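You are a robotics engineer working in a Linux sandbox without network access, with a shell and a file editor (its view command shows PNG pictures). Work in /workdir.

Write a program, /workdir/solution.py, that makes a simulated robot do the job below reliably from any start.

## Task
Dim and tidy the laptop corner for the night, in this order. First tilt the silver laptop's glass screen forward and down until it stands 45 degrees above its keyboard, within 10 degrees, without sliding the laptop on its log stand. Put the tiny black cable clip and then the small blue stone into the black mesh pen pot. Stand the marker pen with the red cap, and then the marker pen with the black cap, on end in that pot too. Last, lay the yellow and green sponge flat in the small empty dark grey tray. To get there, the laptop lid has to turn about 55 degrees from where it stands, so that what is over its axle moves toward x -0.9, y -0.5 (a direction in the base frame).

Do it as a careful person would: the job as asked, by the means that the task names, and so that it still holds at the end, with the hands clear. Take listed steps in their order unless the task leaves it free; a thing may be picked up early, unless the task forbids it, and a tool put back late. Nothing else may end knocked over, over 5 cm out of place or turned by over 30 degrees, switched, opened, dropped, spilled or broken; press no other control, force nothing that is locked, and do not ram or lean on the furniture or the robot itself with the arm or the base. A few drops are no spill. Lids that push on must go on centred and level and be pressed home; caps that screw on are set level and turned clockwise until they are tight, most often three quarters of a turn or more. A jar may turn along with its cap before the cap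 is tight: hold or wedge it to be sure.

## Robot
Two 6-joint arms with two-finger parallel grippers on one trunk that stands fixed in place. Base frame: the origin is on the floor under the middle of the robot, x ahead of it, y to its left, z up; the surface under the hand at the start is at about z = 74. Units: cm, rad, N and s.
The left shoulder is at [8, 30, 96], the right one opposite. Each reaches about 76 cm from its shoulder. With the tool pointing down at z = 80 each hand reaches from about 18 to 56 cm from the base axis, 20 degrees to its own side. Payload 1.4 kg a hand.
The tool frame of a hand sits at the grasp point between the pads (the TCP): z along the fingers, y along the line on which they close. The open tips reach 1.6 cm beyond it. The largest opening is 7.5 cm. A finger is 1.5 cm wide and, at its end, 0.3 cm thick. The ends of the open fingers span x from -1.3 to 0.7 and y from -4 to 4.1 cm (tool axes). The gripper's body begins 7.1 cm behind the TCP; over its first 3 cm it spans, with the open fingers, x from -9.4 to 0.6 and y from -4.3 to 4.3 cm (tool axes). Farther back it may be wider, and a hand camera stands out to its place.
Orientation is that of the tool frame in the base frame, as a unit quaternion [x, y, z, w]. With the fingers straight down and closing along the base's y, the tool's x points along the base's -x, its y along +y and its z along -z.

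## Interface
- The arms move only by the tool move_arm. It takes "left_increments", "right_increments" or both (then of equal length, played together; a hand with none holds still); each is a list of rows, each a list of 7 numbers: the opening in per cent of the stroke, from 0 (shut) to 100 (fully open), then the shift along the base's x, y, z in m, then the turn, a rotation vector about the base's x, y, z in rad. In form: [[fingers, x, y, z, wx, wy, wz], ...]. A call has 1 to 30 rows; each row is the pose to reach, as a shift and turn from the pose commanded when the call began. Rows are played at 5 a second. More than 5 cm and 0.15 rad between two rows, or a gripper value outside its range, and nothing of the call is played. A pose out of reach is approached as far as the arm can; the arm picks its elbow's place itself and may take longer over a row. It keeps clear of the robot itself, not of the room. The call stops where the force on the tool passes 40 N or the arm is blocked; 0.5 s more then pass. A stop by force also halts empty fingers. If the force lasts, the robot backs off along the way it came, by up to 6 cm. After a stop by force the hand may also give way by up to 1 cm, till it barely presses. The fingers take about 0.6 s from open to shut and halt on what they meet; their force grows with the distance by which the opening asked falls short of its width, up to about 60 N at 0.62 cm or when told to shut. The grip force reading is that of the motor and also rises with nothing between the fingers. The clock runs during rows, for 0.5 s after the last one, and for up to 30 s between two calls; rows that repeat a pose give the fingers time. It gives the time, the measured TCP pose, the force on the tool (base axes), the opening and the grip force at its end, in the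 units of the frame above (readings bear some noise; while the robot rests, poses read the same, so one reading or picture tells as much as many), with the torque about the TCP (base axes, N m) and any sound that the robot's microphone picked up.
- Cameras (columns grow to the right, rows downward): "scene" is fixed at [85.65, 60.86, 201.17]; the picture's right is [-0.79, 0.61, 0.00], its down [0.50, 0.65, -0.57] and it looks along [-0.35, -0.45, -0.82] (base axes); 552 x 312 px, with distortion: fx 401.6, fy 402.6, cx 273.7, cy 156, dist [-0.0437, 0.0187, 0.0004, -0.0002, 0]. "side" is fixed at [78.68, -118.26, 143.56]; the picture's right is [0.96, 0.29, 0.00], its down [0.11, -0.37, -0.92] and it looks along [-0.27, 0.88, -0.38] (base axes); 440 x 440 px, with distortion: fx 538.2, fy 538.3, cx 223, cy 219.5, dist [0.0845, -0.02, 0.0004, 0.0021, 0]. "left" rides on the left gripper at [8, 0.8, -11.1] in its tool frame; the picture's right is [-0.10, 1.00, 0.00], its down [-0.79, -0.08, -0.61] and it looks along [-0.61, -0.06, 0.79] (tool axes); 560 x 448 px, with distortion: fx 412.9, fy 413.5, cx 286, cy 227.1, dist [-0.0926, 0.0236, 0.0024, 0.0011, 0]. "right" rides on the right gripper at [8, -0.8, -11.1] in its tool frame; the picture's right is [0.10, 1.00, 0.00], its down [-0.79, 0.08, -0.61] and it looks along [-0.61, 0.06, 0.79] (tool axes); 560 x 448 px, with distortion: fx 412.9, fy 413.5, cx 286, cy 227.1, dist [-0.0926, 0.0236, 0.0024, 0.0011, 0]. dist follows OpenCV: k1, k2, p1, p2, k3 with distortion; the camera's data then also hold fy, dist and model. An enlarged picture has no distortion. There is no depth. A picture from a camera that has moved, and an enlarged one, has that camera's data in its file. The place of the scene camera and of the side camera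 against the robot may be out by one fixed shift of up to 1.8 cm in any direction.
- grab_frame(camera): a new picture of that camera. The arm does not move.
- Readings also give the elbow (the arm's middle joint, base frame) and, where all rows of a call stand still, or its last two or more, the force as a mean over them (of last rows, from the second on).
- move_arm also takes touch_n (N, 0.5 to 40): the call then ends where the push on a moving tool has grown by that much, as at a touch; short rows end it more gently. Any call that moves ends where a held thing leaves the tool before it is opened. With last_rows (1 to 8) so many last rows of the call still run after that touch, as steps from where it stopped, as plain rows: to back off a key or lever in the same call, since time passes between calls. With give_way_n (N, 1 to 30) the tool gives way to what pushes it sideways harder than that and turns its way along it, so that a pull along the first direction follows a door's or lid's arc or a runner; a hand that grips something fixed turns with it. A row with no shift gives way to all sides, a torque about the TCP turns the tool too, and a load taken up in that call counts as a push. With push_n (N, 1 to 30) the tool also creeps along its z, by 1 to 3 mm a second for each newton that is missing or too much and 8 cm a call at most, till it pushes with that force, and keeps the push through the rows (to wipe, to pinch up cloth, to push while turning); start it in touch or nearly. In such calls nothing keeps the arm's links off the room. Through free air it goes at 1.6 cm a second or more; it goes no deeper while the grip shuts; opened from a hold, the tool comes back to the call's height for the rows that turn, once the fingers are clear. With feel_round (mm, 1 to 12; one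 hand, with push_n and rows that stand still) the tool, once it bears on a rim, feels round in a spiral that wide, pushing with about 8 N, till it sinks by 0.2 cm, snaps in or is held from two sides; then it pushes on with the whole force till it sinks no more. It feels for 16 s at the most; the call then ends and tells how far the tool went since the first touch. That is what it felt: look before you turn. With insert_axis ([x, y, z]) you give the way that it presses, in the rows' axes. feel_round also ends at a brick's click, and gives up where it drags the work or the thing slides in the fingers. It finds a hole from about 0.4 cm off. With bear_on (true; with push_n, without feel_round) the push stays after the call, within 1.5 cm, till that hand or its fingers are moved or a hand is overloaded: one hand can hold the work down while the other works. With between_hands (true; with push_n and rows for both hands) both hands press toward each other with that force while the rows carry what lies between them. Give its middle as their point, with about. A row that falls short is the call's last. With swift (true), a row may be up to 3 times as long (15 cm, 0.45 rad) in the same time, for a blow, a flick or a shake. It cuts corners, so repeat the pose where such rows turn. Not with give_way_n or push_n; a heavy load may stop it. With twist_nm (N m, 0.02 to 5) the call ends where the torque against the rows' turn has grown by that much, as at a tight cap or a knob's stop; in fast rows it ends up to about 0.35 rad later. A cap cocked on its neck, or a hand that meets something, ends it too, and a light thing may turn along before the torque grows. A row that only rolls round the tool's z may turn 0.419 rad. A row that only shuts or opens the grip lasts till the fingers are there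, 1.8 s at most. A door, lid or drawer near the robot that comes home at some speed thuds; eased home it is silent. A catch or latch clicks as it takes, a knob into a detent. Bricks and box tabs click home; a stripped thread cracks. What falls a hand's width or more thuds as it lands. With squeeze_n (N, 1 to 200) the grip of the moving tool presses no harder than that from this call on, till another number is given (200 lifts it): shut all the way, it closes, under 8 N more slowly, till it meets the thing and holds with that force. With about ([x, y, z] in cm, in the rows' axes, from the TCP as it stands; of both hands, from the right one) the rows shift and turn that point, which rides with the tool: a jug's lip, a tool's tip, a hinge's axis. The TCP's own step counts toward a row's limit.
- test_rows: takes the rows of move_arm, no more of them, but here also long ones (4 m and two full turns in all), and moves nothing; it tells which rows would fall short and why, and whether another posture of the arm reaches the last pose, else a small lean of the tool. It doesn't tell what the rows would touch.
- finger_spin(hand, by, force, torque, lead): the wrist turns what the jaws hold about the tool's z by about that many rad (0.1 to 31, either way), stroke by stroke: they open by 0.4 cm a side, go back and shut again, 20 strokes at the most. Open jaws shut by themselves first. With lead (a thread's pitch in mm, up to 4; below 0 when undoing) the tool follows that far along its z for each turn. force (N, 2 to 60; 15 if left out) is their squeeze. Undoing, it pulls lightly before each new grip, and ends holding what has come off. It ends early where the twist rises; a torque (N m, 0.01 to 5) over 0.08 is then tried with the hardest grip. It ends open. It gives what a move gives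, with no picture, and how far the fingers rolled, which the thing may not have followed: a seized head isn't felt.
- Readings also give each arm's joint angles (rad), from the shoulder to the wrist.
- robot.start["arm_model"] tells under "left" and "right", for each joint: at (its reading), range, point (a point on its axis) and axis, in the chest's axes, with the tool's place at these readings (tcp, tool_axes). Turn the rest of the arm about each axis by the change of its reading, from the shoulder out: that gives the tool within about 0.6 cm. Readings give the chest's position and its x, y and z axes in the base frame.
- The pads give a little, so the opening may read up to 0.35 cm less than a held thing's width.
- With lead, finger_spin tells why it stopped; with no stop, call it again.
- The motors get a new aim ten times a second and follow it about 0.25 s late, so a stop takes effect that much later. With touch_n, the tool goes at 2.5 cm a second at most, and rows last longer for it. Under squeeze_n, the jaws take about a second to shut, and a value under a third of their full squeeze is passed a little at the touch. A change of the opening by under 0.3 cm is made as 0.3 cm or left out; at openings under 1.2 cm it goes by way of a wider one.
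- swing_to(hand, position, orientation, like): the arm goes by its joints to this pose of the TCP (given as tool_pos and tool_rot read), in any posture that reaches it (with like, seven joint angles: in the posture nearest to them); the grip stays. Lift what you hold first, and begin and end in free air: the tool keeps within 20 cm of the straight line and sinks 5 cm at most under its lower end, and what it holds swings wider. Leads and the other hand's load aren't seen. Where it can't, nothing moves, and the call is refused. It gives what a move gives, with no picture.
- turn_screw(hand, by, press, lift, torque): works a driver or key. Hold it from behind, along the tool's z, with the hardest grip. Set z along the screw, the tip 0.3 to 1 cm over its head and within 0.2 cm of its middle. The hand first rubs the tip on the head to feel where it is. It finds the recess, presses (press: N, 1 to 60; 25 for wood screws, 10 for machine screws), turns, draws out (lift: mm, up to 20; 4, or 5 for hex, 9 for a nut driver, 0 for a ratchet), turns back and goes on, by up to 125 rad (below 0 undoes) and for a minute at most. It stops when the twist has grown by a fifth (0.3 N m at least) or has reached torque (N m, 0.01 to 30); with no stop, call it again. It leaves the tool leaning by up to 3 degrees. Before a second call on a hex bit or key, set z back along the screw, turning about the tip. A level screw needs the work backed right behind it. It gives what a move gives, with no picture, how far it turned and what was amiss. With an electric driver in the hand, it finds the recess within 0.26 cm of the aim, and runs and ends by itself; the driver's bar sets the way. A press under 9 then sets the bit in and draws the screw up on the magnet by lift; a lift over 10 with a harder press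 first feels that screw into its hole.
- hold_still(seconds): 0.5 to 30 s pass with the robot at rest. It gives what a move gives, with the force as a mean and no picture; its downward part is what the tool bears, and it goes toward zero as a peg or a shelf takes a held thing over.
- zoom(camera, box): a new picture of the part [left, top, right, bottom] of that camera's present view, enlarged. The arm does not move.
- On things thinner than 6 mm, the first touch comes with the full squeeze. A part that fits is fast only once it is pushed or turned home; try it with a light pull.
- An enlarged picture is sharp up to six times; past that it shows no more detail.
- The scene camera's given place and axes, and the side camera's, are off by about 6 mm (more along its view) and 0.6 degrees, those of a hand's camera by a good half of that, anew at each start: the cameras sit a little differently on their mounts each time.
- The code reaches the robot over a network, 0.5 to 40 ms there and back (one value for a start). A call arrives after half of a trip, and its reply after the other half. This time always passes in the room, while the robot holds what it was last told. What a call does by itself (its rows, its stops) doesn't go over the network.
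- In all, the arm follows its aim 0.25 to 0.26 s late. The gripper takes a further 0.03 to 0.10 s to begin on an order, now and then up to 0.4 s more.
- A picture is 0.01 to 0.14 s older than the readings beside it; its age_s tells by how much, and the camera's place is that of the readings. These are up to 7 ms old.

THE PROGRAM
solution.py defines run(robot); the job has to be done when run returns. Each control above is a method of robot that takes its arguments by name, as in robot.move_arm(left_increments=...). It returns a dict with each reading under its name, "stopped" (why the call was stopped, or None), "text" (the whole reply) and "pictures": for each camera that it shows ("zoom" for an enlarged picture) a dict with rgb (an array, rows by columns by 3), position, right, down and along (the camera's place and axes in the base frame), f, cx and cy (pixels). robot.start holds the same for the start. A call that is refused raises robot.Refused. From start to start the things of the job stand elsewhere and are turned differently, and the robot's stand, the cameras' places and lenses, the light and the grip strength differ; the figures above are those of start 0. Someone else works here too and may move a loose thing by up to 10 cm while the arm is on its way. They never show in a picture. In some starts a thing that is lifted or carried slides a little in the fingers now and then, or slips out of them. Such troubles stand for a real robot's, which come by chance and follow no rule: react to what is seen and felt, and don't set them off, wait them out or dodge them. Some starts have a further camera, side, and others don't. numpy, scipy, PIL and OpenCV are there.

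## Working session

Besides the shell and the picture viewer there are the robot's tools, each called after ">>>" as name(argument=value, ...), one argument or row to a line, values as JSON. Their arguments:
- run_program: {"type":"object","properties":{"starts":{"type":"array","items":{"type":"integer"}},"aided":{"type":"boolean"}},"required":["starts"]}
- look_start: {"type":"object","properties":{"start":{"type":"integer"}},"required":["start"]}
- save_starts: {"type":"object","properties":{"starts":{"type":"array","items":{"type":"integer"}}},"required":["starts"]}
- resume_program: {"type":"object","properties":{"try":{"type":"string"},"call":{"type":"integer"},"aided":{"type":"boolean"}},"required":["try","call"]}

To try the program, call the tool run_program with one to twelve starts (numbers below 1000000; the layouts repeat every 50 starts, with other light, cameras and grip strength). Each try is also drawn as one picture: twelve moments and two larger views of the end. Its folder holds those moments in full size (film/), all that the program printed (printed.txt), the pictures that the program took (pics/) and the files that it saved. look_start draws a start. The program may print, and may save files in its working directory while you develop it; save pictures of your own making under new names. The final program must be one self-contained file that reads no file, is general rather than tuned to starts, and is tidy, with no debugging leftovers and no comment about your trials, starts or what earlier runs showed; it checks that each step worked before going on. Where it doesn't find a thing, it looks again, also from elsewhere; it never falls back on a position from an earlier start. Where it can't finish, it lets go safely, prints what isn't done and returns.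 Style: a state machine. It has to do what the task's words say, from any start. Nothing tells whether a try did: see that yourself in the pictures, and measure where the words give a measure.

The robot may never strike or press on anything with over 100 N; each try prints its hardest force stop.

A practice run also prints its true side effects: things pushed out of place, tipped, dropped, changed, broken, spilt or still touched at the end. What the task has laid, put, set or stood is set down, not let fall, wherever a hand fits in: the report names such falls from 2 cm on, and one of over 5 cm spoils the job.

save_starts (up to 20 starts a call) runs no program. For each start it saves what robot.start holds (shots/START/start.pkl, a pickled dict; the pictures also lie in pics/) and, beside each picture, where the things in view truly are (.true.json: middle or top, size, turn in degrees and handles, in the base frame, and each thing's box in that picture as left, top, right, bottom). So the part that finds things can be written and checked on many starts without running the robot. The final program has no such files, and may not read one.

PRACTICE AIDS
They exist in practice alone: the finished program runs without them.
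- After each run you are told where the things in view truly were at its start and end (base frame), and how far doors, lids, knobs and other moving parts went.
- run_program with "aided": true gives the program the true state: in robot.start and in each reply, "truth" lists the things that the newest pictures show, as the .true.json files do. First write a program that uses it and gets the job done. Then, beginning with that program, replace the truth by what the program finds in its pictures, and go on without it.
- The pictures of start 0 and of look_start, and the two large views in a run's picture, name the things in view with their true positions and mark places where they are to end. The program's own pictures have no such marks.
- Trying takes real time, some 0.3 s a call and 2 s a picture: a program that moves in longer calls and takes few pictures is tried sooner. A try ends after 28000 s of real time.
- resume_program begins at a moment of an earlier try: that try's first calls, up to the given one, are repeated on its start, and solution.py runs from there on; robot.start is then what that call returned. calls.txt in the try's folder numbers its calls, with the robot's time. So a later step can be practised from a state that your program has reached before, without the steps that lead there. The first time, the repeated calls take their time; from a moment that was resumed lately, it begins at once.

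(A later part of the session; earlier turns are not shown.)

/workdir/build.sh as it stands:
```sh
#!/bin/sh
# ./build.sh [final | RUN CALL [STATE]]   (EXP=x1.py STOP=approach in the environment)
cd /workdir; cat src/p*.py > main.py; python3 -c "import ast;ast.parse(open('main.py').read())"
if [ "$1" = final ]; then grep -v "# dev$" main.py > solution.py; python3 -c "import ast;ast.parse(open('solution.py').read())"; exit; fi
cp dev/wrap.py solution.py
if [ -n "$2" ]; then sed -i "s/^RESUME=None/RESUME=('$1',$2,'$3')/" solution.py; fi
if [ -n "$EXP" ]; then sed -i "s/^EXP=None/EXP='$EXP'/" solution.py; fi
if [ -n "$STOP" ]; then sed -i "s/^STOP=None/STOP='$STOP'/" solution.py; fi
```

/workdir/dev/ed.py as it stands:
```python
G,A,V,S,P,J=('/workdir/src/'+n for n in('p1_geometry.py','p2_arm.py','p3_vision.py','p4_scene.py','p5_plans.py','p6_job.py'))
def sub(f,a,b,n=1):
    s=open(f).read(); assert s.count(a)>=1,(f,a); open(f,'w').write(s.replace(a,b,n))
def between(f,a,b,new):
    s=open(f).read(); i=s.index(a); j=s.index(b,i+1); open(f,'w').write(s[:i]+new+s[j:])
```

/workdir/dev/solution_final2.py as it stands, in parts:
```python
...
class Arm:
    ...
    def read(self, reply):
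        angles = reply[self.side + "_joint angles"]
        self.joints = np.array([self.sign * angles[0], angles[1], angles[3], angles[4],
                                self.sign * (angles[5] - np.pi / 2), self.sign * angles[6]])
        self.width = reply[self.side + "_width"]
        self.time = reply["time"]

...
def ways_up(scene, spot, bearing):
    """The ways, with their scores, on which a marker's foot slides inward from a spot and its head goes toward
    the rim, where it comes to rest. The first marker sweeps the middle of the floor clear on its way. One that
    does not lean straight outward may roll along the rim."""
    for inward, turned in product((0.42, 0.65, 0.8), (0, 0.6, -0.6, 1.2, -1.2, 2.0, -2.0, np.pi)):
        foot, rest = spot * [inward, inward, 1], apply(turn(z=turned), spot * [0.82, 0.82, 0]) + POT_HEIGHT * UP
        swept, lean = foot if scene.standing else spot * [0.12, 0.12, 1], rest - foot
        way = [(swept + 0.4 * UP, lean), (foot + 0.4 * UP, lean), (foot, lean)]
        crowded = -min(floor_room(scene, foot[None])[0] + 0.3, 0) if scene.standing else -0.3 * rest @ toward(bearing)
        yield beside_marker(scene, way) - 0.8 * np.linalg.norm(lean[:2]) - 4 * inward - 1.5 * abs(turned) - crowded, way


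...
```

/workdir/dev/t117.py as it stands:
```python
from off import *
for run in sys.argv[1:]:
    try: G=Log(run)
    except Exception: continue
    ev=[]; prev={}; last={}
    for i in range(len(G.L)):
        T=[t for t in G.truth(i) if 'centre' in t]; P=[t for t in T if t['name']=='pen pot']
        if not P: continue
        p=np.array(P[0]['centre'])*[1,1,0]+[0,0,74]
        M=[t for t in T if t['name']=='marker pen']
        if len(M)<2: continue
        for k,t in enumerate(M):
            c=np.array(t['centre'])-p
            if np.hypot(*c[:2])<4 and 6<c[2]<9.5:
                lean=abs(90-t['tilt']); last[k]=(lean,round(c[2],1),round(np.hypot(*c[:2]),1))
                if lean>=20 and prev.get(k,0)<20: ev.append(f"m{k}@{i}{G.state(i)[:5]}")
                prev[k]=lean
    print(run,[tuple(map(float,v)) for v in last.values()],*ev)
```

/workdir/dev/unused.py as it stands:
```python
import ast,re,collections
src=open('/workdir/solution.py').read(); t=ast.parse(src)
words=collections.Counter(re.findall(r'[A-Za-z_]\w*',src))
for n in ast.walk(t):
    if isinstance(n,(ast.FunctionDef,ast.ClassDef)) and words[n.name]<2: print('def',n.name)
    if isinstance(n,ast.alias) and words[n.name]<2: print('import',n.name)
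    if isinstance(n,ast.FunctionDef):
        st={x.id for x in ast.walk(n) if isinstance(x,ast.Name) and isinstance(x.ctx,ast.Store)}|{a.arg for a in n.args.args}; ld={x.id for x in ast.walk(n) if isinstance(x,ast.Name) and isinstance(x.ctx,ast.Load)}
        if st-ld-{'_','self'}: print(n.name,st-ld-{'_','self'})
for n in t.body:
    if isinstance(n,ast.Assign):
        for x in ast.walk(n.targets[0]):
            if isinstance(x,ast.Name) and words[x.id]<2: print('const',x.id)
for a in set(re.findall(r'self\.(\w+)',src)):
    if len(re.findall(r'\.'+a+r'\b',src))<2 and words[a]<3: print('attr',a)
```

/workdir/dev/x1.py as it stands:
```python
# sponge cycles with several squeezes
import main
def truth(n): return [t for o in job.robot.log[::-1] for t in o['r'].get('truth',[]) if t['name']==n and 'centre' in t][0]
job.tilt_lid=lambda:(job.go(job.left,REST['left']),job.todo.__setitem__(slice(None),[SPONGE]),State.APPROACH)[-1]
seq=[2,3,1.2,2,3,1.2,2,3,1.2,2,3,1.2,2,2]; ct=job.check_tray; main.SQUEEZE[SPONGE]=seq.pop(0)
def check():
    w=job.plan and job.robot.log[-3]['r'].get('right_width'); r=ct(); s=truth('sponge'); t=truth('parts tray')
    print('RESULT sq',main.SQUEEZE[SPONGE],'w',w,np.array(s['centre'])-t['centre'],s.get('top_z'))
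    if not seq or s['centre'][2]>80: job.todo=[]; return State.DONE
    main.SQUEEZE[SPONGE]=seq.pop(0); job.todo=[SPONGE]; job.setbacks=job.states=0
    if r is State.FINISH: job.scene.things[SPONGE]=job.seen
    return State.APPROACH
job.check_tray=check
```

>>> run_program(
  starts=[437,438,439,441,442,448],
  aided=true,
)

```text
start 437: the program ran to its end; ended at 533 s after 195 calls; force stops 0; side effects: none; picture: runs/072_start437/film.png
truly, at the start (base frame, cm): laptop lid middle [54.0, 27.9, 95.8], turned to 100.1 degrees (shut 0.0, open 125.0); cable clip middle [33.4, -20.0, 75.1], turned 59.0 degrees; pen pot middle [52.0, -7.0, 78.9], turned -90.0 degrees; blue stone middle [35.1, -4.3, 75.2], turned 122.0 degrees; marker pen middle [32.3, -34.6, 74.9], turned -149.0 degrees; pen pot top [52.0, -7.0, 74.4], turned -90.0 degrees; marker pen middle [41.0, -10.0, 74.9], turned -90.0 degrees; sponge middle [26.1, -7.6, 75.6]; parts tray top [50.4, -23.2, 74.3], turned 107.0 degrees; laptop control key middle [34.7, 32.0, 84.2], slid to -0.0 (shut 0.0, open 0.2); laptop function key middle [35.8, 30.1, 84.2], slid to -0.0 (shut 0.0, open 0.2); laptop alt key middle [36.9, 28.2, 84.2], slid to -0.0 (shut 0.0, open 0.2); laptop shift key middle [37.1, 32.1, 84.2], slid to -0.0 (shut 0.0, open 0.2); laptop z key middle [38.8, 29.3, 84.2], slid to -0.0 (shut 0.0, open 0.2); laptop caps key middle [38.5, 34.2, 84.2], slid to -0.0 (shut 0.0, open 0.2); laptop a key middle [39.6, 32.3, 84.2], slid to -0.0 (shut 0.0, open 0.2)
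truly, at the end (base frame, cm): laptop lid middle [45.7, 23.1, 93.0], turned to 47.2 degrees (shut 0.0, open 125.0); cable clip middle [49.5, -7.1, 75.5], turned 81.0 degrees; pen pot middle [52.1, -7.6, 78.9], turned -88.0 degrees; blue stone middle [51.6, -9.0, 76.1], turned -151.0 degrees; marker pen middle [51.4, -5.2, 81.2], turned -81.0 degrees; pen pot top [52.1, -7.6, 74.4], turned -88.0 degrees; marker pen middle [53.8, -7.6, 81.1], turned 69.0 degrees; sponge middle [49.5, -22.9, 76.0]; parts tray top [50.2, -23.3, 74.3], turned 106.0 degrees; laptop shift key middle [37.1, 32.1, 84.2], slid to -0.0 (shut 0.0, open 0.2); computer mouse middle [36.5, -53.1, 76.1], turned -92.0 degrees; computer mouse scroll wheel middle [39.2, -52.9, 76.7], turned to -0.0 degrees (shut 0.0, open 360.0); charging pad middle [46.2, -45.0, 74.5], turned -90.0 degrees; laptop space key middle [40.7, 21.6, 84.2], slid to -0.0 (shut 0.0, open 0.2); parts tray middle [50.2, -23.3, 74.8], turned 106.0 degrees; laptop middle [42.9, 19.5, 83.5], turned -60.0 degrees
truly, parts that move: laptop lid turns from 0 (shut) to 125 (open) degrees: 100.1 at the start, 47.2 to 100.1 on the way, 47.2 at the end; laptop control key slides from 0 (shut) to 2 (open) mm: -0 at the start, -0 to -0 on the way, -0 at the end; laptop function key slides from 0 (shut) to 2 (open) mm: -0 at the start, -0 to -0 on the way, -0 at the end; laptop alt key slides from 0 (shut) to 2 (open) mm: -0 at the start, -0 to -0 on the way, -0 at the end; laptop shift key slides from 0 (shut) to 2 (open) mm: -0 at the start, -0 to -0 on the way, -0 at the end; laptop z key slides from 0 (shut) to 2 (open) mm: -0 at the start, -0 to -0 on the way, -0 at the end; laptop caps key slides from 0 (shut) to 2 (open) mm: -0 at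 the start, -0 to -0 on the way, -0 at the end; laptop a key slides from 0 (shut) to 2 (open) mm: -0 at the start, -0 to -0 on the way, -0 at the end
{'OPENBLAS_NUM_THREADS': '1', 'OMP_NUM_THREADS': '1'} 2
Setback in GRASP: the marker with the black cap is not where it was
cpu 123 calls 196 MB 453

start 438: the program ran to its end; ended at 573 s after 225 calls; force stops 0; side effects: none; picture: runs/072_start438/film.png
truly, at the start (base frame, cm): laptop lid middle [64.0, 27.9, 95.8], turned to 100.1 degrees (shut 0.0, open 125.0); cable clip middle [40.1, -23.3, 75.1], turned -66.0 degrees; pen pot middle [62.0, -7.0, 78.9], turned -90.0 degrees; blue stone middle [35.7, -3.6, 75.2], turned -26.0 degrees; marker pen middle [36.5, -32.7, 74.9], turned -43.0 degrees; pen pot top [62.0, -7.0, 74.4], turned -90.0 degrees; marker pen middle [51.3, -17.8, 74.9], turned -66.0 degrees; sponge middle [37.0, -12.9, 75.6]; parts tray top [61.8, -25.3, 74.3], turned 96.0 degrees; laptop control key middle [44.7, 32.0, 84.2], slid to -0.0 (shut 0.0, open 0.2); laptop function key middle [45.8, 30.1, 84.2], slid to -0.0 (shut 0.0, open 0.2); laptop alt key middle [46.9, 28.2, 84.2], slid to -0.0 (shut 0.0, open 0.2); laptop shift key middle [47.1, 32.1, 84.2], slid to -0.0 (shut 0.0, open 0.2); laptop z key middle [48.8, 29.3, 84.2], slid to -0.0 (shut 0.0, open 0.2); laptop caps key middle [48.5, 34.2, 84.2], slid to -0.0 (shut 0.0, open 0.2); laptop a key middle [49.6, 32.3, 84.2], slid to -0.0 (shut 0.0, open 0.2)
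truly, at the end (base frame, cm): laptop lid middle [55.3, 22.9, 92.5], turned to 44.0 degrees (shut 0.0, open 125.0); cable clip middle [60.2, -5.9, 75.5], turned -90.0 degrees; pen pot middle [62.2, -7.0, 78.9], turned -90.0 degrees; blue stone middle [63.8, -8.1, 75.6], turned -111.0 degrees; marker pen middle [63.0, -4.9, 81.2], turned 63.0 degrees; pen pot top [62.2, -7.0, 74.4], turned -90.0 degrees; marker pen middle [60.9, -8.0, 81.1], turned 18.0 degrees; sponge middle [61.8, -25.4, 76.0]; parts tray top [61.8, -25.3, 74.3], turned 96.0 degrees; laptop shift key middle [47.1, 32.1, 84.2], slid to -0.0 (shut 0.0, open 0.2); computer mouse middle [46.5, -53.1, 76.1], turned -92.0 degrees; computer mouse scroll wheel middle [49.2, -52.9, 76.7], turned to -0.0 degrees (shut 0.0, open 360.0); charging pad middle [56.2, -45.0, 74.5], turned -90.0 degrees; laptop space key middle [50.7, 21.6, 84.2], slid to -0.0 (shut 0.0, open 0.2); laptop middle [52.9, 19.5, 83.5], turned -60.0 degrees; parts tray middle [61.8, -25.3, 74.8], turned 96.0 degrees
truly, parts that move: laptop lid turns from 0 (shut) to 125 (open) degrees: 100.1 at the start, 44 to 100.1 on the way, 44 at the end; laptop control key slides from 0 (shut) to 2 (open) mm: -0 at the start, -0 to -0 on the way, -0 at the end; laptop function key slides from 0 (shut) to 2 (open) mm: -0 at the start, -0 to -0 on the way, -0 at the end; laptop alt key slides from 0 (shut) to 2 (open) mm: -0 at the start, -0 to -0 on the way, -0 at the end; laptop shift key slides from 0 (shut) to 2 (open) mm: -0 at the start, -0 to -0 on the way, -0 at the end; laptop z key slides from 0 (shut) to 2 (open) mm: -0 at the start, -0 to -0 on the way, -0 at the end; laptop caps key slides from 0 (shut) to 2 (open) mm: -0 at the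 start, -0 to -0 on the way, -0 at the end; laptop a key slides from 0 (shut) to 2 (open) mm: -0 at the start, -0 to -0 on the way, -0 at the end
{'OPENBLAS_NUM_THREADS': '1', 'OMP_NUM_THREADS': '1'} 2
Setback in APPROACH: the cable clip is not where it was
Setback in GRASP: the marker with the red cap is not where it was
Setback in GRASP: stopped in row 6 (right hand): the held thing left the tool; the commanded pose is now the measured one
cpu 116 calls 226 MB 483

start 439: the program ran to its end; ended at 568 s after 223 calls; force stops 0; side effects: none; picture: runs/072_start439/film.png
truly, at the start (base frame, cm): laptop lid middle [64.0, 22.9, 95.8], turned to 100.1 degrees (shut 0.0, open 125.0); cable clip middle [42.0, -27.2, 75.1], turned -46.0 degrees; pen pot middle [61.8, -17.2, 78.9], turned 81.0 degrees; blue stone middle [34.4, -11.3, 75.2], turned -119.0 degrees; marker pen middle [43.1, -39.4, 74.9], turned 142.0 degrees; pen pot top [61.8, -17.2, 74.4], turned 81.0 degrees; marker pen middle [51.4, -14.5, 74.9], turned -66.0 degrees; sponge middle [42.4, -16.8, 75.6]; parts tray top [57.2, -31.9, 74.3], turned -92.0 degrees; laptop control key middle [44.7, 27.0, 84.2], slid to -0.0 (shut 0.0, open 0.2); laptop function key middle [45.8, 25.1, 84.2], slid to -0.0 (shut 0.0, open 0.2); laptop shift key middle [47.1, 27.1, 84.2], slid to -0.0 (shut 0.0, open 0.2); laptop caps key middle [48.5, 29.2, 84.2], slid to -0.0 (shut 0.0, open 0.2); laptop alt key middle [46.9, 23.2, 84.2], slid to -0.0 (shut 0.0, open 0.2); laptop a key middle [49.6, 27.3, 84.2], slid to -0.0 (shut 0.0, open 0.2); laptop z key middle [48.8, 24.3, 84.2], slid to -0.0 (shut 0.0, open 0.2)
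truly, at the end (base frame, cm): laptop lid middle [55.5, 18.0, 92.8], turned to 46.1 degrees (shut 0.0, open 125.0); cable clip middle [60.5, -17.9, 75.5], turned 172.0 degrees; pen pot middle [62.2, -17.3, 78.9], turned 80.0 degrees; blue stone middle [63.7, -15.7, 75.6], turned 91.0 degrees; marker pen middle [63.8, -18.5, 81.1], turned 156.0 degrees; pen pot top [62.2, -17.3, 74.4], turned 80.0 degrees; marker pen middle [60.7, -16.3, 81.1], turned 2.0 degrees; sponge middle [57.2, -32.1, 76.0]; parts tray top [57.2, -31.9, 74.3], turned -92.0 degrees; laptop caps key middle [48.5, 29.2, 84.2], slid to -0.0 (shut 0.0, open 0.2); laptop shift key middle [47.1, 27.1, 84.2], slid to -0.0 (shut 0.0, open 0.2); computer mouse middle [46.5, -58.1, 76.1], turned -92.0 degrees; computer mouse scroll wheel middle [49.2, -57.9, 76.7], turned to -0.0 degrees (shut 0.0, open 360.0); parts tray middle [57.2, -31.9, 74.8], turned -92.0 degrees; laptop x key middle [49.9, 22.4, 84.2], slid to -0.0 (shut 0.0, open 0.2); charging pad middle [56.2, -50.0, 74.5], turned -90.0 degrees
truly, parts that move: laptop lid turns from 0 (shut) to 125 (open) degrees: 100.1 at the start, 46.1 to 100.1 on the way, 46.1 at the end; laptop control key slides from 0 (shut) to 2 (open) mm: -0 at the start, -0 to -0 on the way, -0 at the end; laptop function key slides from 0 (shut) to 2 (open) mm: -0 at the start, -0 to -0 on the way, -0 at the end; laptop shift key slides from 0 (shut) to 2 (open) mm: -0 at the start, -0 to -0 on the way, -0 at the end; laptop caps key slides from 0 (shut) to 2 (open) mm: -0 at the start, -0 to -0 on the way, -0 at the end; laptop alt key slides from 0 (shut) to 2 (open) mm: -0 at the start, -0 to -0 on the way, -0 at the end; laptop a key slides from 0 (shut)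 to 2 (open) mm: -0 at the start, -0 to -0 on the way, -0 at the end; laptop z key slides from 0 (shut) to 2 (open) mm: -0 at the start, -0 to -0 on the way, -0 at the end
{'OPENBLAS_NUM_THREADS': '1', 'OMP_NUM_THREADS': '1'} 2
Setback in APPROACH: the cable clip is not where it was
Setback in GRASP: the marker with the black cap is not where it was
cpu 113 calls 224 MB 493

start 441: the program ran to its end; ended at 698 s after 271 calls; force stops 0; side effects: none; picture: runs/072_start441/film.png
truly, at the start (base frame, cm): laptop lid middle [59.0, 27.9, 95.8], turned to 100.1 degrees (shut 0.0, open 125.0); cable clip middle [28.9, -33.1, 75.1], turned -81.0 degrees; pen pot middle [57.0, -7.0, 78.9], turned -90.0 degrees; blue stone middle [31.3, -2.8, 75.2], turned -179.0 degrees; marker pen middle [41.0, -22.1, 74.9], turned -13.0 degrees; pen pot top [57.0, -7.0, 74.4], turned -90.0 degrees; marker pen middle [44.5, -8.3, 74.9], turned 77.0 degrees; sponge middle [35.1, -11.6, 75.6]; parts tray top [54.6, -20.1, 74.3], turned 94.0 degrees; laptop function key middle [40.8, 30.1, 84.2], slid to -0.0 (shut 0.0, open 0.2); laptop control key middle [39.7, 32.0, 84.2], slid to -0.0 (shut 0.0, open 0.2); laptop alt key middle [41.9, 28.2, 84.2], slid to -0.0 (shut 0.0, open 0.2); laptop shift key middle [42.1, 32.1, 84.2], slid to -0.0 (shut 0.0, open 0.2); laptop z key middle [43.8, 29.3, 84.2], slid to -0.0 (shut 0.0, open 0.2); laptop a key middle [44.6, 32.3, 84.2], slid to -0.0 (shut 0.0, open 0.2); laptop caps key middle [43.5, 34.2, 84.2], slid to -0.0 (shut 0.0, open 0.2)
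truly, at the end (base frame, cm): laptop lid middle [50.4, 23.0, 92.8], turned to 45.4 degrees (shut 0.0, open 125.0); cable clip middle [57.2, -5.7, 75.2], turned -111.0 degrees; pen pot middle [57.5, -6.2, 78.9], turned -82.0 degrees; blue stone middle [59.6, -6.0, 75.6], turned 113.0 degrees; marker pen middle [59.3, -5.1, 80.8], turned -38.0 degrees; pen pot top [57.5, -6.2, 74.4], turned -82.0 degrees; marker pen middle [57.2, -7.5, 81.1], turned 24.0 degrees; sponge middle [54.1, -20.1, 76.0]; parts tray top [54.6, -20.1, 74.3], turned 94.0 degrees; computer mouse middle [41.5, -53.1, 76.1], turned -92.0 degrees; computer mouse scroll wheel middle [44.2, -52.9, 76.7], turned to -0.0 degrees (shut 0.0, open 360.0); charging pad middle [51.2, -45.0, 74.5], turned -90.0 degrees; laptop middle [47.9, 19.5, 83.5], turned -60.0 degrees; parts tray middle [54.6, -20.1, 74.8], turned 94.0 degrees; log laptop stand middle [47.1, 19.9, 78.4], turned -60.0 degrees; laptop seven key middle [54.9, 23.0, 84.2], slid to -0.0 (shut 0.0, open 0.2)
truly, parts that move: laptop lid turns from 0 (shut) to 125 (open) degrees: 100.1 at the start, 45.4 to 100.1 on the way, 45.4 at the end; laptop function key slides from 0 (shut) to 2 (open) mm: -0 at the start, -0 to -0 on the way, -0 at the end; laptop control key slides from 0 (shut) to 2 (open) mm: -0 at the start, -0 to -0 on the way, -0 at the end; laptop alt key slides from 0 (shut) to 2 (open) mm: -0 at the start, -0 to -0 on the way, -0 at the end; laptop shift key slides from 0 (shut) to 2 (open) mm: -0 at the start, -0 to -0 on the way, -0 at the end; laptop z key slides from 0 (shut) to 2 (open) mm: -0 at the start, -0 to -0 on the way, -0 at the end; laptop a key slides from 0 (shut) to 2 (open) mm: -0 at the start, -0 to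 -0 on the way, -0 at the end; laptop caps key slides from 0 (shut) to 2 (open) mm: -0 at the start, -0 to -0 on the way, -0 at the end
{'OPENBLAS_NUM_THREADS': '1', 'OMP_NUM_THREADS': '1'} 2
Setback in GRASP: the marker with the red cap is not where it was
Setback in APPROACH: a pose is out of reach
Setback in APPROACH: the marker with the black cap is not where it was
cpu 142 calls 272 MB 485

start 442: the program ran to its end; ended at 613 s after 236 calls; force stops 0; side effects: none; picture: runs/072_start442/film.png
truly, at the start (base frame, cm): laptop lid middle [64.0, 23.0, 95.8], turned to 100.1 degrees (shut 0.0, open 125.0); cable clip middle [43.2, -21.6, 75.1], turned 136.0 degrees; pen pot middle [59.5, -14.0, 78.9], turned -180.0 degrees; blue stone middle [45.9, -16.5, 75.2], turned 135.0 degrees; marker pen middle [38.0, -39.8, 74.9], turned -168.0 degrees; pen pot top [59.5, -14.0, 74.4], turned -180.0 degrees; marker pen middle [51.0, -15.0, 74.9], turned -90.0 degrees; sponge middle [35.3, -11.6, 75.6]; parts tray top [56.2, -31.1, 74.3], turned -86.0 degrees; laptop control key middle [44.7, 27.0, 84.2], slid to -0.0 (shut 0.0, open 0.2); laptop function key middle [45.8, 25.1, 84.2], slid to -0.0 (shut 0.0, open 0.2); laptop shift key middle [47.1, 27.1, 84.2], slid to -0.0 (shut 0.0, open 0.2); laptop caps key middle [48.5, 29.2, 84.2], slid to -0.0 (shut 0.0, open 0.2); laptop alt key middle [46.9, 23.2, 84.2], slid to -0.0 (shut 0.0, open 0.2); laptop a key middle [49.5, 27.3, 84.2], slid to -0.0 (shut 0.0, open 0.2); laptop z key middle [48.8, 24.3, 84.2], slid to -0.0 (shut 0.0, open 0.2)
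truly, at the end (base frame, cm): laptop lid middle [55.2, 17.8, 92.4], turned to 43.2 degrees (shut 0.0, open 125.0); cable clip middle [58.3, -11.1, 75.2], turned -85.0 degrees; pen pot middle [60.5, -12.6, 78.9], turned 180.0 degrees; blue stone middle [61.2, -11.8, 75.8], turned 54.0 degrees; marker pen middle [58.3, -12.7, 81.1], turned -39.0 degrees; pen pot top [60.5, -12.6, 74.4], turned 180.0 degrees; marker pen middle [63.0, -12.8, 81.1], turned 64.0 degrees; sponge middle [56.0, -31.3, 76.0]; parts tray top [56.2, -31.1, 74.3], turned -86.0 degrees; computer mouse middle [46.5, -58.1, 76.1], turned -92.0 degrees; computer mouse scroll wheel middle [49.2, -57.9, 76.7], turned to -0.0 degrees (shut 0.0, open 360.0); parts tray middle [56.2, -31.1, 74.8], turned -86.0 degrees; charging pad middle [56.2, -50.0, 74.5], turned -90.0 degrees; laptop space key middle [50.7, 16.6, 84.2], slid to -0.0 (shut 0.0, open 0.2)
truly, parts that move: laptop lid turns from 0 (shut) to 125 (open) degrees: 100.1 at the start, 43.2 to 100.1 on the way, 43.2 at the end; laptop control key slides from 0 (shut) to 2 (open) mm: -0 at the start, -0 to -0 on the way, -0 at the end; laptop function key slides from 0 (shut) to 2 (open) mm: -0 at the start, -0 to -0 on the way, -0 at the end; laptop shift key slides from 0 (shut) to 2 (open) mm: -0 at the start, -0 to -0 on the way, -0 at the end; laptop caps key slides from 0 (shut) to 2 (open) mm: -0 at the start, -0 to -0 on the way, -0 at the end; laptop alt key slides from 0 (shut) to 2 (open) mm: -0 at the start, -0 to -0 on the way, -0 at the end; laptop a key slides from 0 (shut) to 2 (open) mm: -0 at the start, -0 to -0 on the way, -0 at the end; laptop z key slides from 0 (shut) to 2 (open) mm: -0 at the start, -0 to -0 on the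 way, -0 at the end
{'OPENBLAS_NUM_THREADS': '1', 'OMP_NUM_THREADS': '1'} 2
Setback in GRASP: the marker with the red cap is not where it was
cpu 132 calls 237 MB 467

start 448: the program ran to its end; ended at 549 s after 209 calls; force stops 0; side effects: none; picture: runs/072_start448/film.png
truly, at the start (base frame, cm): laptop lid middle [59.0, 27.9, 95.8], turned to 100.1 degrees (shut 0.0, open 125.0); cable clip middle [43.3, -20.5, 75.1], turned -86.0 degrees; pen pot middle [57.0, -7.0, 78.9], turned -90.0 degrees; blue stone middle [35.0, -2.0, 75.2], turned -90.0 degrees; marker pen middle [37.5, -35.4, 74.9], turned 15.0 degrees; pen pot top [57.0, -7.0, 74.4], turned -90.0 degrees; marker pen middle [46.0, -11.3, 74.9], turned -109.0 degrees; sponge middle [33.5, -10.7, 75.6]; parts tray top [54.0, -27.6, 74.3], turned -90.0 degrees; laptop function key middle [40.8, 30.1, 84.2], slid to -0.0 (shut 0.0, open 0.2); laptop control key middle [39.7, 32.0, 84.2], slid to -0.0 (shut 0.0, open 0.2); laptop alt key middle [41.9, 28.2, 84.2], slid to -0.0 (shut 0.0, open 0.2); laptop shift key middle [42.1, 32.1, 84.2], slid to -0.0 (shut 0.0, open 0.2); laptop z key middle [43.8, 29.3, 84.2], slid to -0.0 (shut 0.0, open 0.2); laptop a key middle [44.6, 32.3, 84.2], slid to -0.0 (shut 0.0, open 0.2); laptop x key middle [44.9, 27.4, 84.2], slid to -0.0 (shut 0.0, open 0.2)
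truly, at the end (base frame, cm): laptop lid middle [50.5, 23.0, 92.8], turned to 46.1 degrees (shut 0.0, open 125.0); cable clip middle [54.2, -6.2, 75.5], turned 87.0 degrees; pen pot middle [56.8, -6.3, 78.9], turned -87.0 degrees; blue stone middle [56.6, -4.4, 75.8], turned 95.0 degrees; marker pen middle [58.9, -7.4, 81.2], turned -26.0 degrees; pen pot top [56.8, -6.3, 74.4], turned -87.0 degrees; marker pen middle [56.2, -8.2, 81.1], turned 30.0 degrees; sponge middle [53.9, -27.5, 76.0]; parts tray top [54.0, -27.6, 74.3], turned -90.0 degrees; laptop shift key middle [42.1, 32.1, 84.2], slid to -0.0 (shut 0.0, open 0.2); computer mouse middle [41.5, -53.1, 76.1], turned -92.0 degrees; computer mouse scroll wheel middle [44.2, -52.9, 76.7], turned to -0.0 degrees (shut 0.0, open 360.0); charging pad middle [51.2, -45.0, 74.5], turned -90.0 degrees; parts tray middle [54.0, -27.6, 74.8], turned -90.0 degrees; laptop space key middle [45.7, 21.6, 84.2], slid to -0.0 (shut 0.0, open 0.2); laptop middle [47.9, 19.5, 83.5], turned -60.0 degrees
truly, parts that move: laptop lid turns from 0 (shut) to 125 (open) degrees: 100.1 at the start, 46.1 to 100.1 on the way, 46.1 at the end; laptop function key slides from 0 (shut) to 2 (open) mm: -0 at the start, -0 to -0 on the way, -0 at the end; laptop control key slides from 0 (shut) to 2 (open) mm: -0 at the start, -0 to -0 on the way, -0 at the end; laptop alt key slides from 0 (shut) to 2 (open) mm: -0 at the start, -0 to -0 on the way, -0 at the end; laptop shift key slides from 0 (shut) to 2 (open) mm: -0 at the start, -0 to -0 on the way, -0 at the end; laptop z key slides from 0 (shut) to 2 (open) mm: -0 at the start, -0 to -0 on the way, -0 at the end; laptop a key slides from 0 (shut) to 2 (open) mm: -0 at the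 start, -0 to -0 on the way, -0 at the end; laptop x key slides from 0 (shut) to 2 (open) mm: -0 at the start, -0 to -0 on the way, -0 at the end
{'OPENBLAS_NUM_THREADS': '1', 'OMP_NUM_THREADS': '1'} 2
Setback in GRASP: the marker with the red cap is not where it was
cpu 122 calls 210 MB 470
```

```bash
cd /workdir/dev; for r in ../runs/072_*; do echo $(basename $r) $(grep -o "OFFSET [0-9.]*\|colours [0-9.]*\|short -\?[0-9.]*" $r/trace.txt | tr '\n' ';'); done; python3 t121.py ../runs/072_*; python3 t117.py 072_start437 072_start438 072_start439 072_start441 072_start442 072_start448; sed -n '/red cap is not/,$p' ../runs/072_start441/trace.txt | cut -c1-250
```

```text
072_start437 colours 1.0;short 0.12;OFFSET 3.6;colours 0.0;colours 1.0;short -0.02;
072_start438 OFFSET 7.7;colours 0.0;colours 1.0;colours 1.0;short -0.01;colours 1.0;short 0.33;
072_start439 colours 1.0;short 0.17;OFFSET 6.9;colours 0.0;colours 0.96;short 0.05;
072_start441 OFFSET 6.7;colours 0.0;colours 1.0;short -0.0;colours 1.0;short 1.06;short 3.13;short 1.45;short 1.43;short -0.07;
072_start442 OFFSET 8.1;colours 0.0;colours 1.0;short 0.02;colours 0.98;short 1.42;short 2.92;short 2.4;short 0.15;
072_start448 OFFSET 9.7;colours 0.0;colours 1.0;short -0.14;colours 1.0;colours 1.0;short 0.04;
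marker 0 6
-5         r [1.15 1.46 1.79 1.81] dz [1.2  1.63 3.   3.35 3.63 3.7  3.7 ]
-4         r [1.13 1.47 1.7  1.73] dz [0.1  0.4  1.3  1.35 1.48 1.73 1.8 ]
-3         r [0.89 1.44 1.72 1.75] dz [0.   0.03 0.13 0.2  0.28 0.38 0.4 ]
-2         r [1.19 1.44 2.04 2.09] dz [0.1  0.15 0.38 0.6  0.6  0.75 0.8 ]
last held  r [1.43 1.95 2.25 2.34] dz [0.1  0.1  0.13 0.25 0.45 0.73 0.8 ]
opened     r [1.96 2.2  2.45 2.5 ] dz [0.   0.03 0.1  0.1  0.1  0.1  0.1 ]
retreated  r [1.96 2.2  2.45 2.5 ] dz [0.   0.03 0.1  0.1  0.1  0.1  0.1 ]
marker 1 6
-5         r [1.01 1.44 2.19 2.21] dz [0.1  0.35 1.58 3.1  3.28 3.38 3.4 ]
-4         r [1.12 1.46 2.42 2.53] dz [0.1  0.15 0.48 1.2  1.48 1.5  1.5 ]
-3         r [1.24 1.79 2.45 2.56] dz [0.   0.   0.03 0.1  0.1  0.25 0.3 ]
-2         r [1.9  2.1  2.52 2.56] dz [0.1  0.1  0.1  0.2  0.38 0.4  0.4 ]
last held  r [1.91 1.99 2.48 2.6 ] dz [0.1  0.1  0.13 0.25 0.3  0.38 0.4 ]
opened     r [1.47 1.75 2.38 2.51] dz [0.   0.   0.   0.   0.08 0.1  0.1 ]
retreated  r [1.41 1.75 2.38 2.51] dz [0. 0. 0. 0. 0. 0. 0.]
hist of dz last held (array([0.1, 0.2, 0.3, 0.4, 0.5, 0.8]), array([4, 2, 3, 1, 1, 1]))
('072_start441', 127, 0, -1) [1.58 1.5  1.97 2.1  2.1 ] [0.4 0.6 0.8 0.1 0.1]
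('072_start448', 123, 0, -1) [1.75 1.28 1.92 2.28 2.28] [0.2 0.6 0.5 0.1 0.1]
072_start437 [(2.0, 7.2, 2.5), (0.0, 7.1, 1.7)]
072_start438 [(10.0, 7.2, 2.2), (0.0, 7.1, 1.6)]
072_start439 [(11.0, 7.1, 2.0), (0.0, 7.1, 1.8)]
072_start441 [(2.0, 6.8, 2.1), (0.0, 7.1, 1.3)]
072_start442 [(8.0, 7.1, 2.2), (14.0, 7.1, 2.5)]
072_start448 [(6.0, 7.2, 2.4), (0.0, 7.1, 2.0)]
Setback in GRASP: the marker with the red cap is not where it was
[94 t256] recover [95 t258] search [99 t266] approach [103 t279] grasp colours 1.0
[109 t291] aim lying [ 1.25 -0.25] [-1.5  -0.25] [2.74 1.2 ] [113 t298] offer align 0.86 [-0.1  -0.75  0.  ]
pot 0.85 [-0.16  0.16  0.  ] held 0.87 [-0.29  0.24 -0.16 -0.01 -0.02]
[117 t305] stand short -0.0 spot [-0.72  2.7   0.4 ] score 5.8
ends [-0.22  1.12  0.68 -0.68  2.72 14.02]
[130 t339] check_pot lying [ 1.5 -0.5] [-2. -1.] [2.31 1.59] standing red 0.69 [-0.24  1.25  0.8  -1.57  2.71 13.28]
Done: stand the marker with the red cap in the pot.
[135 t362] approach Setback in APPROACH: a pose is out of reach
[137 t368] recover [137 t368] approach Setback in APPROACH: the marker with the black cap is not where it was
[141 t378] recover [141 t378] search [145 t387] approach [149 t401] grasp colours 1.0
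[155 t414] aim lying [ 1.5 -0.5] [-2. -1.] [2.74 1.47] standing red 0.74 [-0.73  1.05  0.8  -1.52  2.78 13.29]
[159 t423] offer align 0.77 [-0.27 -0.9   0.  ]
pot 0.79 [-0.11  0.11  0.  ] held 0.78 [ 0.06 -0.12  0.    0.01 -0.04]
[162 t429] stand short 1.06 spot [-0.  -2.8  0.4] score 3.4
[173 t461] aim lying [ 1.75 -0.25] [-1.5 -1. ] [2.07 1.42] standing red 0.56 [-0.71  1.06  0.79 -1.11  3.05 13.27]
[177 t471] offer pot 0.79 [ 0.21 -0.16  0.  ] held 0.74 [-0.63 -0.38 -0.16 -0.01 -0.03]
[179 t481] stand short 3.13 spot [ 1.4  -2.42  0.4 ] score 0.0
[188 t501] aim lying [ 1.75 -0.25] [-1.75 -1.  ] [2.75 1.42] standing red 0.72 [-0.53  1.35  0.8  -1.6   2.95 13.29]
[192 t510] offer pot 0.76 [-0.05  0.21  0.  ] held 0.73 [ 0.93 -0.1  -0.6   0.01 -0.1 ]
[194 t519] stand short 1.45 spot [-2.7   0.72  0.4 ] score -1.4
[205 t544] aim lying [ 1.5  -0.25] [-1.5 -0.5] [2.83 1.24] standing red 0.79 [-0.25  2.03  0.8   1.21  2.96 13.32]
[209 t552] offer pot 0.72 [0.11 0.59 0.  ] held 0.76 [ 0.06 -0.14 -0.17  0.01 -0.01]
[211 t559] stand short 1.43 spot [-1.98 -1.98  0.4 ] score -0.2
[221 t582] aim lying [2. 0.] [ 1.5  -0.25] [1.7  1.83] standing red 0.65 [-0.43  2.01  0.79  1.82  2.27 13.23]
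[225 t590] offer pot 0.76 [0.01 0.28 0.  ] held 0.75 [ 0.7   0.02  0.21  0.02 -0.07]
[227 t597] stand short -0.07 spot [ 0.72 -2.7   0.4 ] score -0.2
ends [ 0.22 -1.18  0.45  0.65 -2.62 13.81]
[240 t622] check_pot lying [1.5 0.5] [-1.25  0.5 ] [1.15 1.47] standing red 0.55 [-0.58  3.09  0.76  3.33 -0.46 12.25]
standing bla 0.75 [-0.68 -1.51  0.8  -0.15 -1.78 13.43]
Done: stand the marker with the black cap in the pot.
[244 t637] approach [248 t646] grasp [253 t658] aim [255 t664] lay [260 t675] release laid 0.97 [ 0.   -0.34  0.32  1.55 -0.01] [265 t682] check_tray laid 0.96 [-0.11 -0.13  0.14  1.55  0.03] sponge [4.94 3.82] [ 0.36 -0.21 -0.15  0.    0.  ]
Done: lay the sponge in the tray.
[269 t692] finish 
```

```bash
cd /workdir && cat > /tmp/e.py <<'E'
from ed import *
def rep(f,a,b):
    s=open(f).read(); assert s.count(a)==1,(a,s.count(a)); open(f,'w').write(s.replace(a,b))
rep(P,'''    """The ways, with their scores, on which a marker's foot slides inward from a spot and its head goes toward
    the rim, where it comes to rest. The first marker sweeps the middle of the floor clear on its way. One that
    does not lean straight outward may roll along the rim."""
''','''    """The ways, with their scores, on which a marker's foot slides inward from a spot and its head goes toward
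    the rim, where it comes to rest. The first marker sweeps the middle of the floor clear and sinks on its way
    back, lest its cap catch on the rim. One that does not lean straight outward may roll along the rim."""
''')
E
PYTHONPATH=dev python3 /tmp/e.py && rm -rf dev/src_v10 && cp -r src dev/src_v10 && ./build.sh final && cp solution.py dev/solution_final3.py && awk 'length>120' solution.py; python3 dev/unused.py | tr '\n' ' '; echo; grep -n "open(\|pickle\|truth\|# dev" solution.py; grep -c "print(" solution.py; grep -n "print(" solution.py; diff dev/solution_final2.py solution.py; head -24 solution.py
```

```text
import numpy def tilt_lid def check_lid def approach def grasp def put_in def offer def release def check_pot def check_tray def recover def finish attr watch attr lies_free attr find_fallen attr shows_gripped attr find_desk_colour attr set_down 
7
812:def footprint(kind, yaw):
833:    scores = np.array([fft.irfft2(seen * footprint(kind, yaw)) for yaw in yaws])
1849:                print(f"Setback in {state.name}: {trouble}")
1860:            print(f"Not done: {STEPS[kind]}.")
1877:        print(f"Done: {STEPS[self.todo.pop(0)]}.")
2044:        print(f"The screen stands at {angle / DEG:.0f} degrees.")
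2234:        print("The sponge has not stayed in the tray.")
929a930,941
> def marker_colours(view, kind, pose):
>     """From 0 to 1, how well the worst centimetre in view of a marker at this pose has its cap's or barrel's colour."""
>     worst = 1.0
>     for colour, start, end in ((kind.parts[0].colour, 3.2, 5.6), ("white", -4.3, 0.7)):
>         xs = np.arange(start, end, 0.25)
>         points = apply(pose, np.array([[(x, y, MARKER_AXIS) for y in (-0.5, 0, 0.5)] for x in xs]))
>         shares = sample(view.map(colour), view.project(points)).max(axis=1)[view.clear(points)[:, 1]]
>         if len(shares) >= 4:
>             worst = min(worst, np.convolve(shares, np.ones(4) / 4, "valid").min())
>     return worst
> 
> 
1604,1605c1616,1617
<     the rim, where it comes to rest. The first marker sweeps the middle of the floor clear on its way. One that
<     does not lean straight outward may roll along the rim."""
---
>     the rim, where it comes to rest. The first marker sweeps the middle of the floor clear and sinks on its way
>     back, lest its cap catch on the rim. One that does not lean straight outward may roll along the rim."""
1609c1621
<         way = [(swept + 0.4 * UP, lean), (foot + 0.4 * UP, lean), (foot, lean)]
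---
>         way = [(swept + 0.4 * UP, lean), (foot, lean)]
1905a1918,1923
>     def shows_gripped(self, hold):
>         """Whether the fingers have a marker where they should. One that has been moved along its length still
>         comes between them."""
>         colours = marker_colours(self.look(self.right), hold.kind, self.right.tool() @ hold.pose)
>         return colours > 0.25
> 
2099,2100c2117,2121
<         self.hold = Hold(kind, missed @ plan.hold.pose, plan.hold.foot, arm.width)
<         self.released = False
---
>         hold = Hold(kind, missed @ plan.hold.pose, plan.hold.foot, arm.width)
>         if kind in MARKERS and self.setbacks < 3 and not self.shows_gripped(hold):
>             arm.grip(plan.opening)
>             raise self.lose(kind)
>         self.hold, self.released = hold, False
2182,2184c2203,2204
<         *inward, upright = (shift(z=short * (short > ON_FLOOR)) @ pose for pose in self.along(plan.way_up))
<         for pose in inward[bool(scene.standing):]:
<             arm.slide(pose, within=0.4, pace=0.8)
---
>         inward, upright = (shift(z=short * (short > ON_FLOOR)) @ pose for pose in self.along(plan.way_up))
>         arm.slide(inward, within=0.4, pace=0.8)
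"""Dim and tidy the laptop corner for the night.

The left hand tilts the laptop's lid. The right hand then puts the clip and the stone into the
pen pot, stands the two markers in it, while the left hand's camera watches from the side, and
lays the sponge in the tray.

Things are found by fitting their outlines in the pictures of the hand cameras. All pictures are
adjusted together with the errors of the arms' joints, so the arms calibrate themselves as they
look. A state machine (class Job) runs the steps and checks each before it goes on.

Lengths are in cm, angles in rad; a pose is a 4 x 4 matrix in the base frame.
"""
from contextlib import suppress
from dataclasses import dataclass, replace
from enum import Enum, auto
from functools import lru_cache
from itertools import chain, islice, product

import cv2
import numpy as np
from scipy import fft
from scipy.optimize import least_squares
from scipy.spatial.transform import Rotation
```

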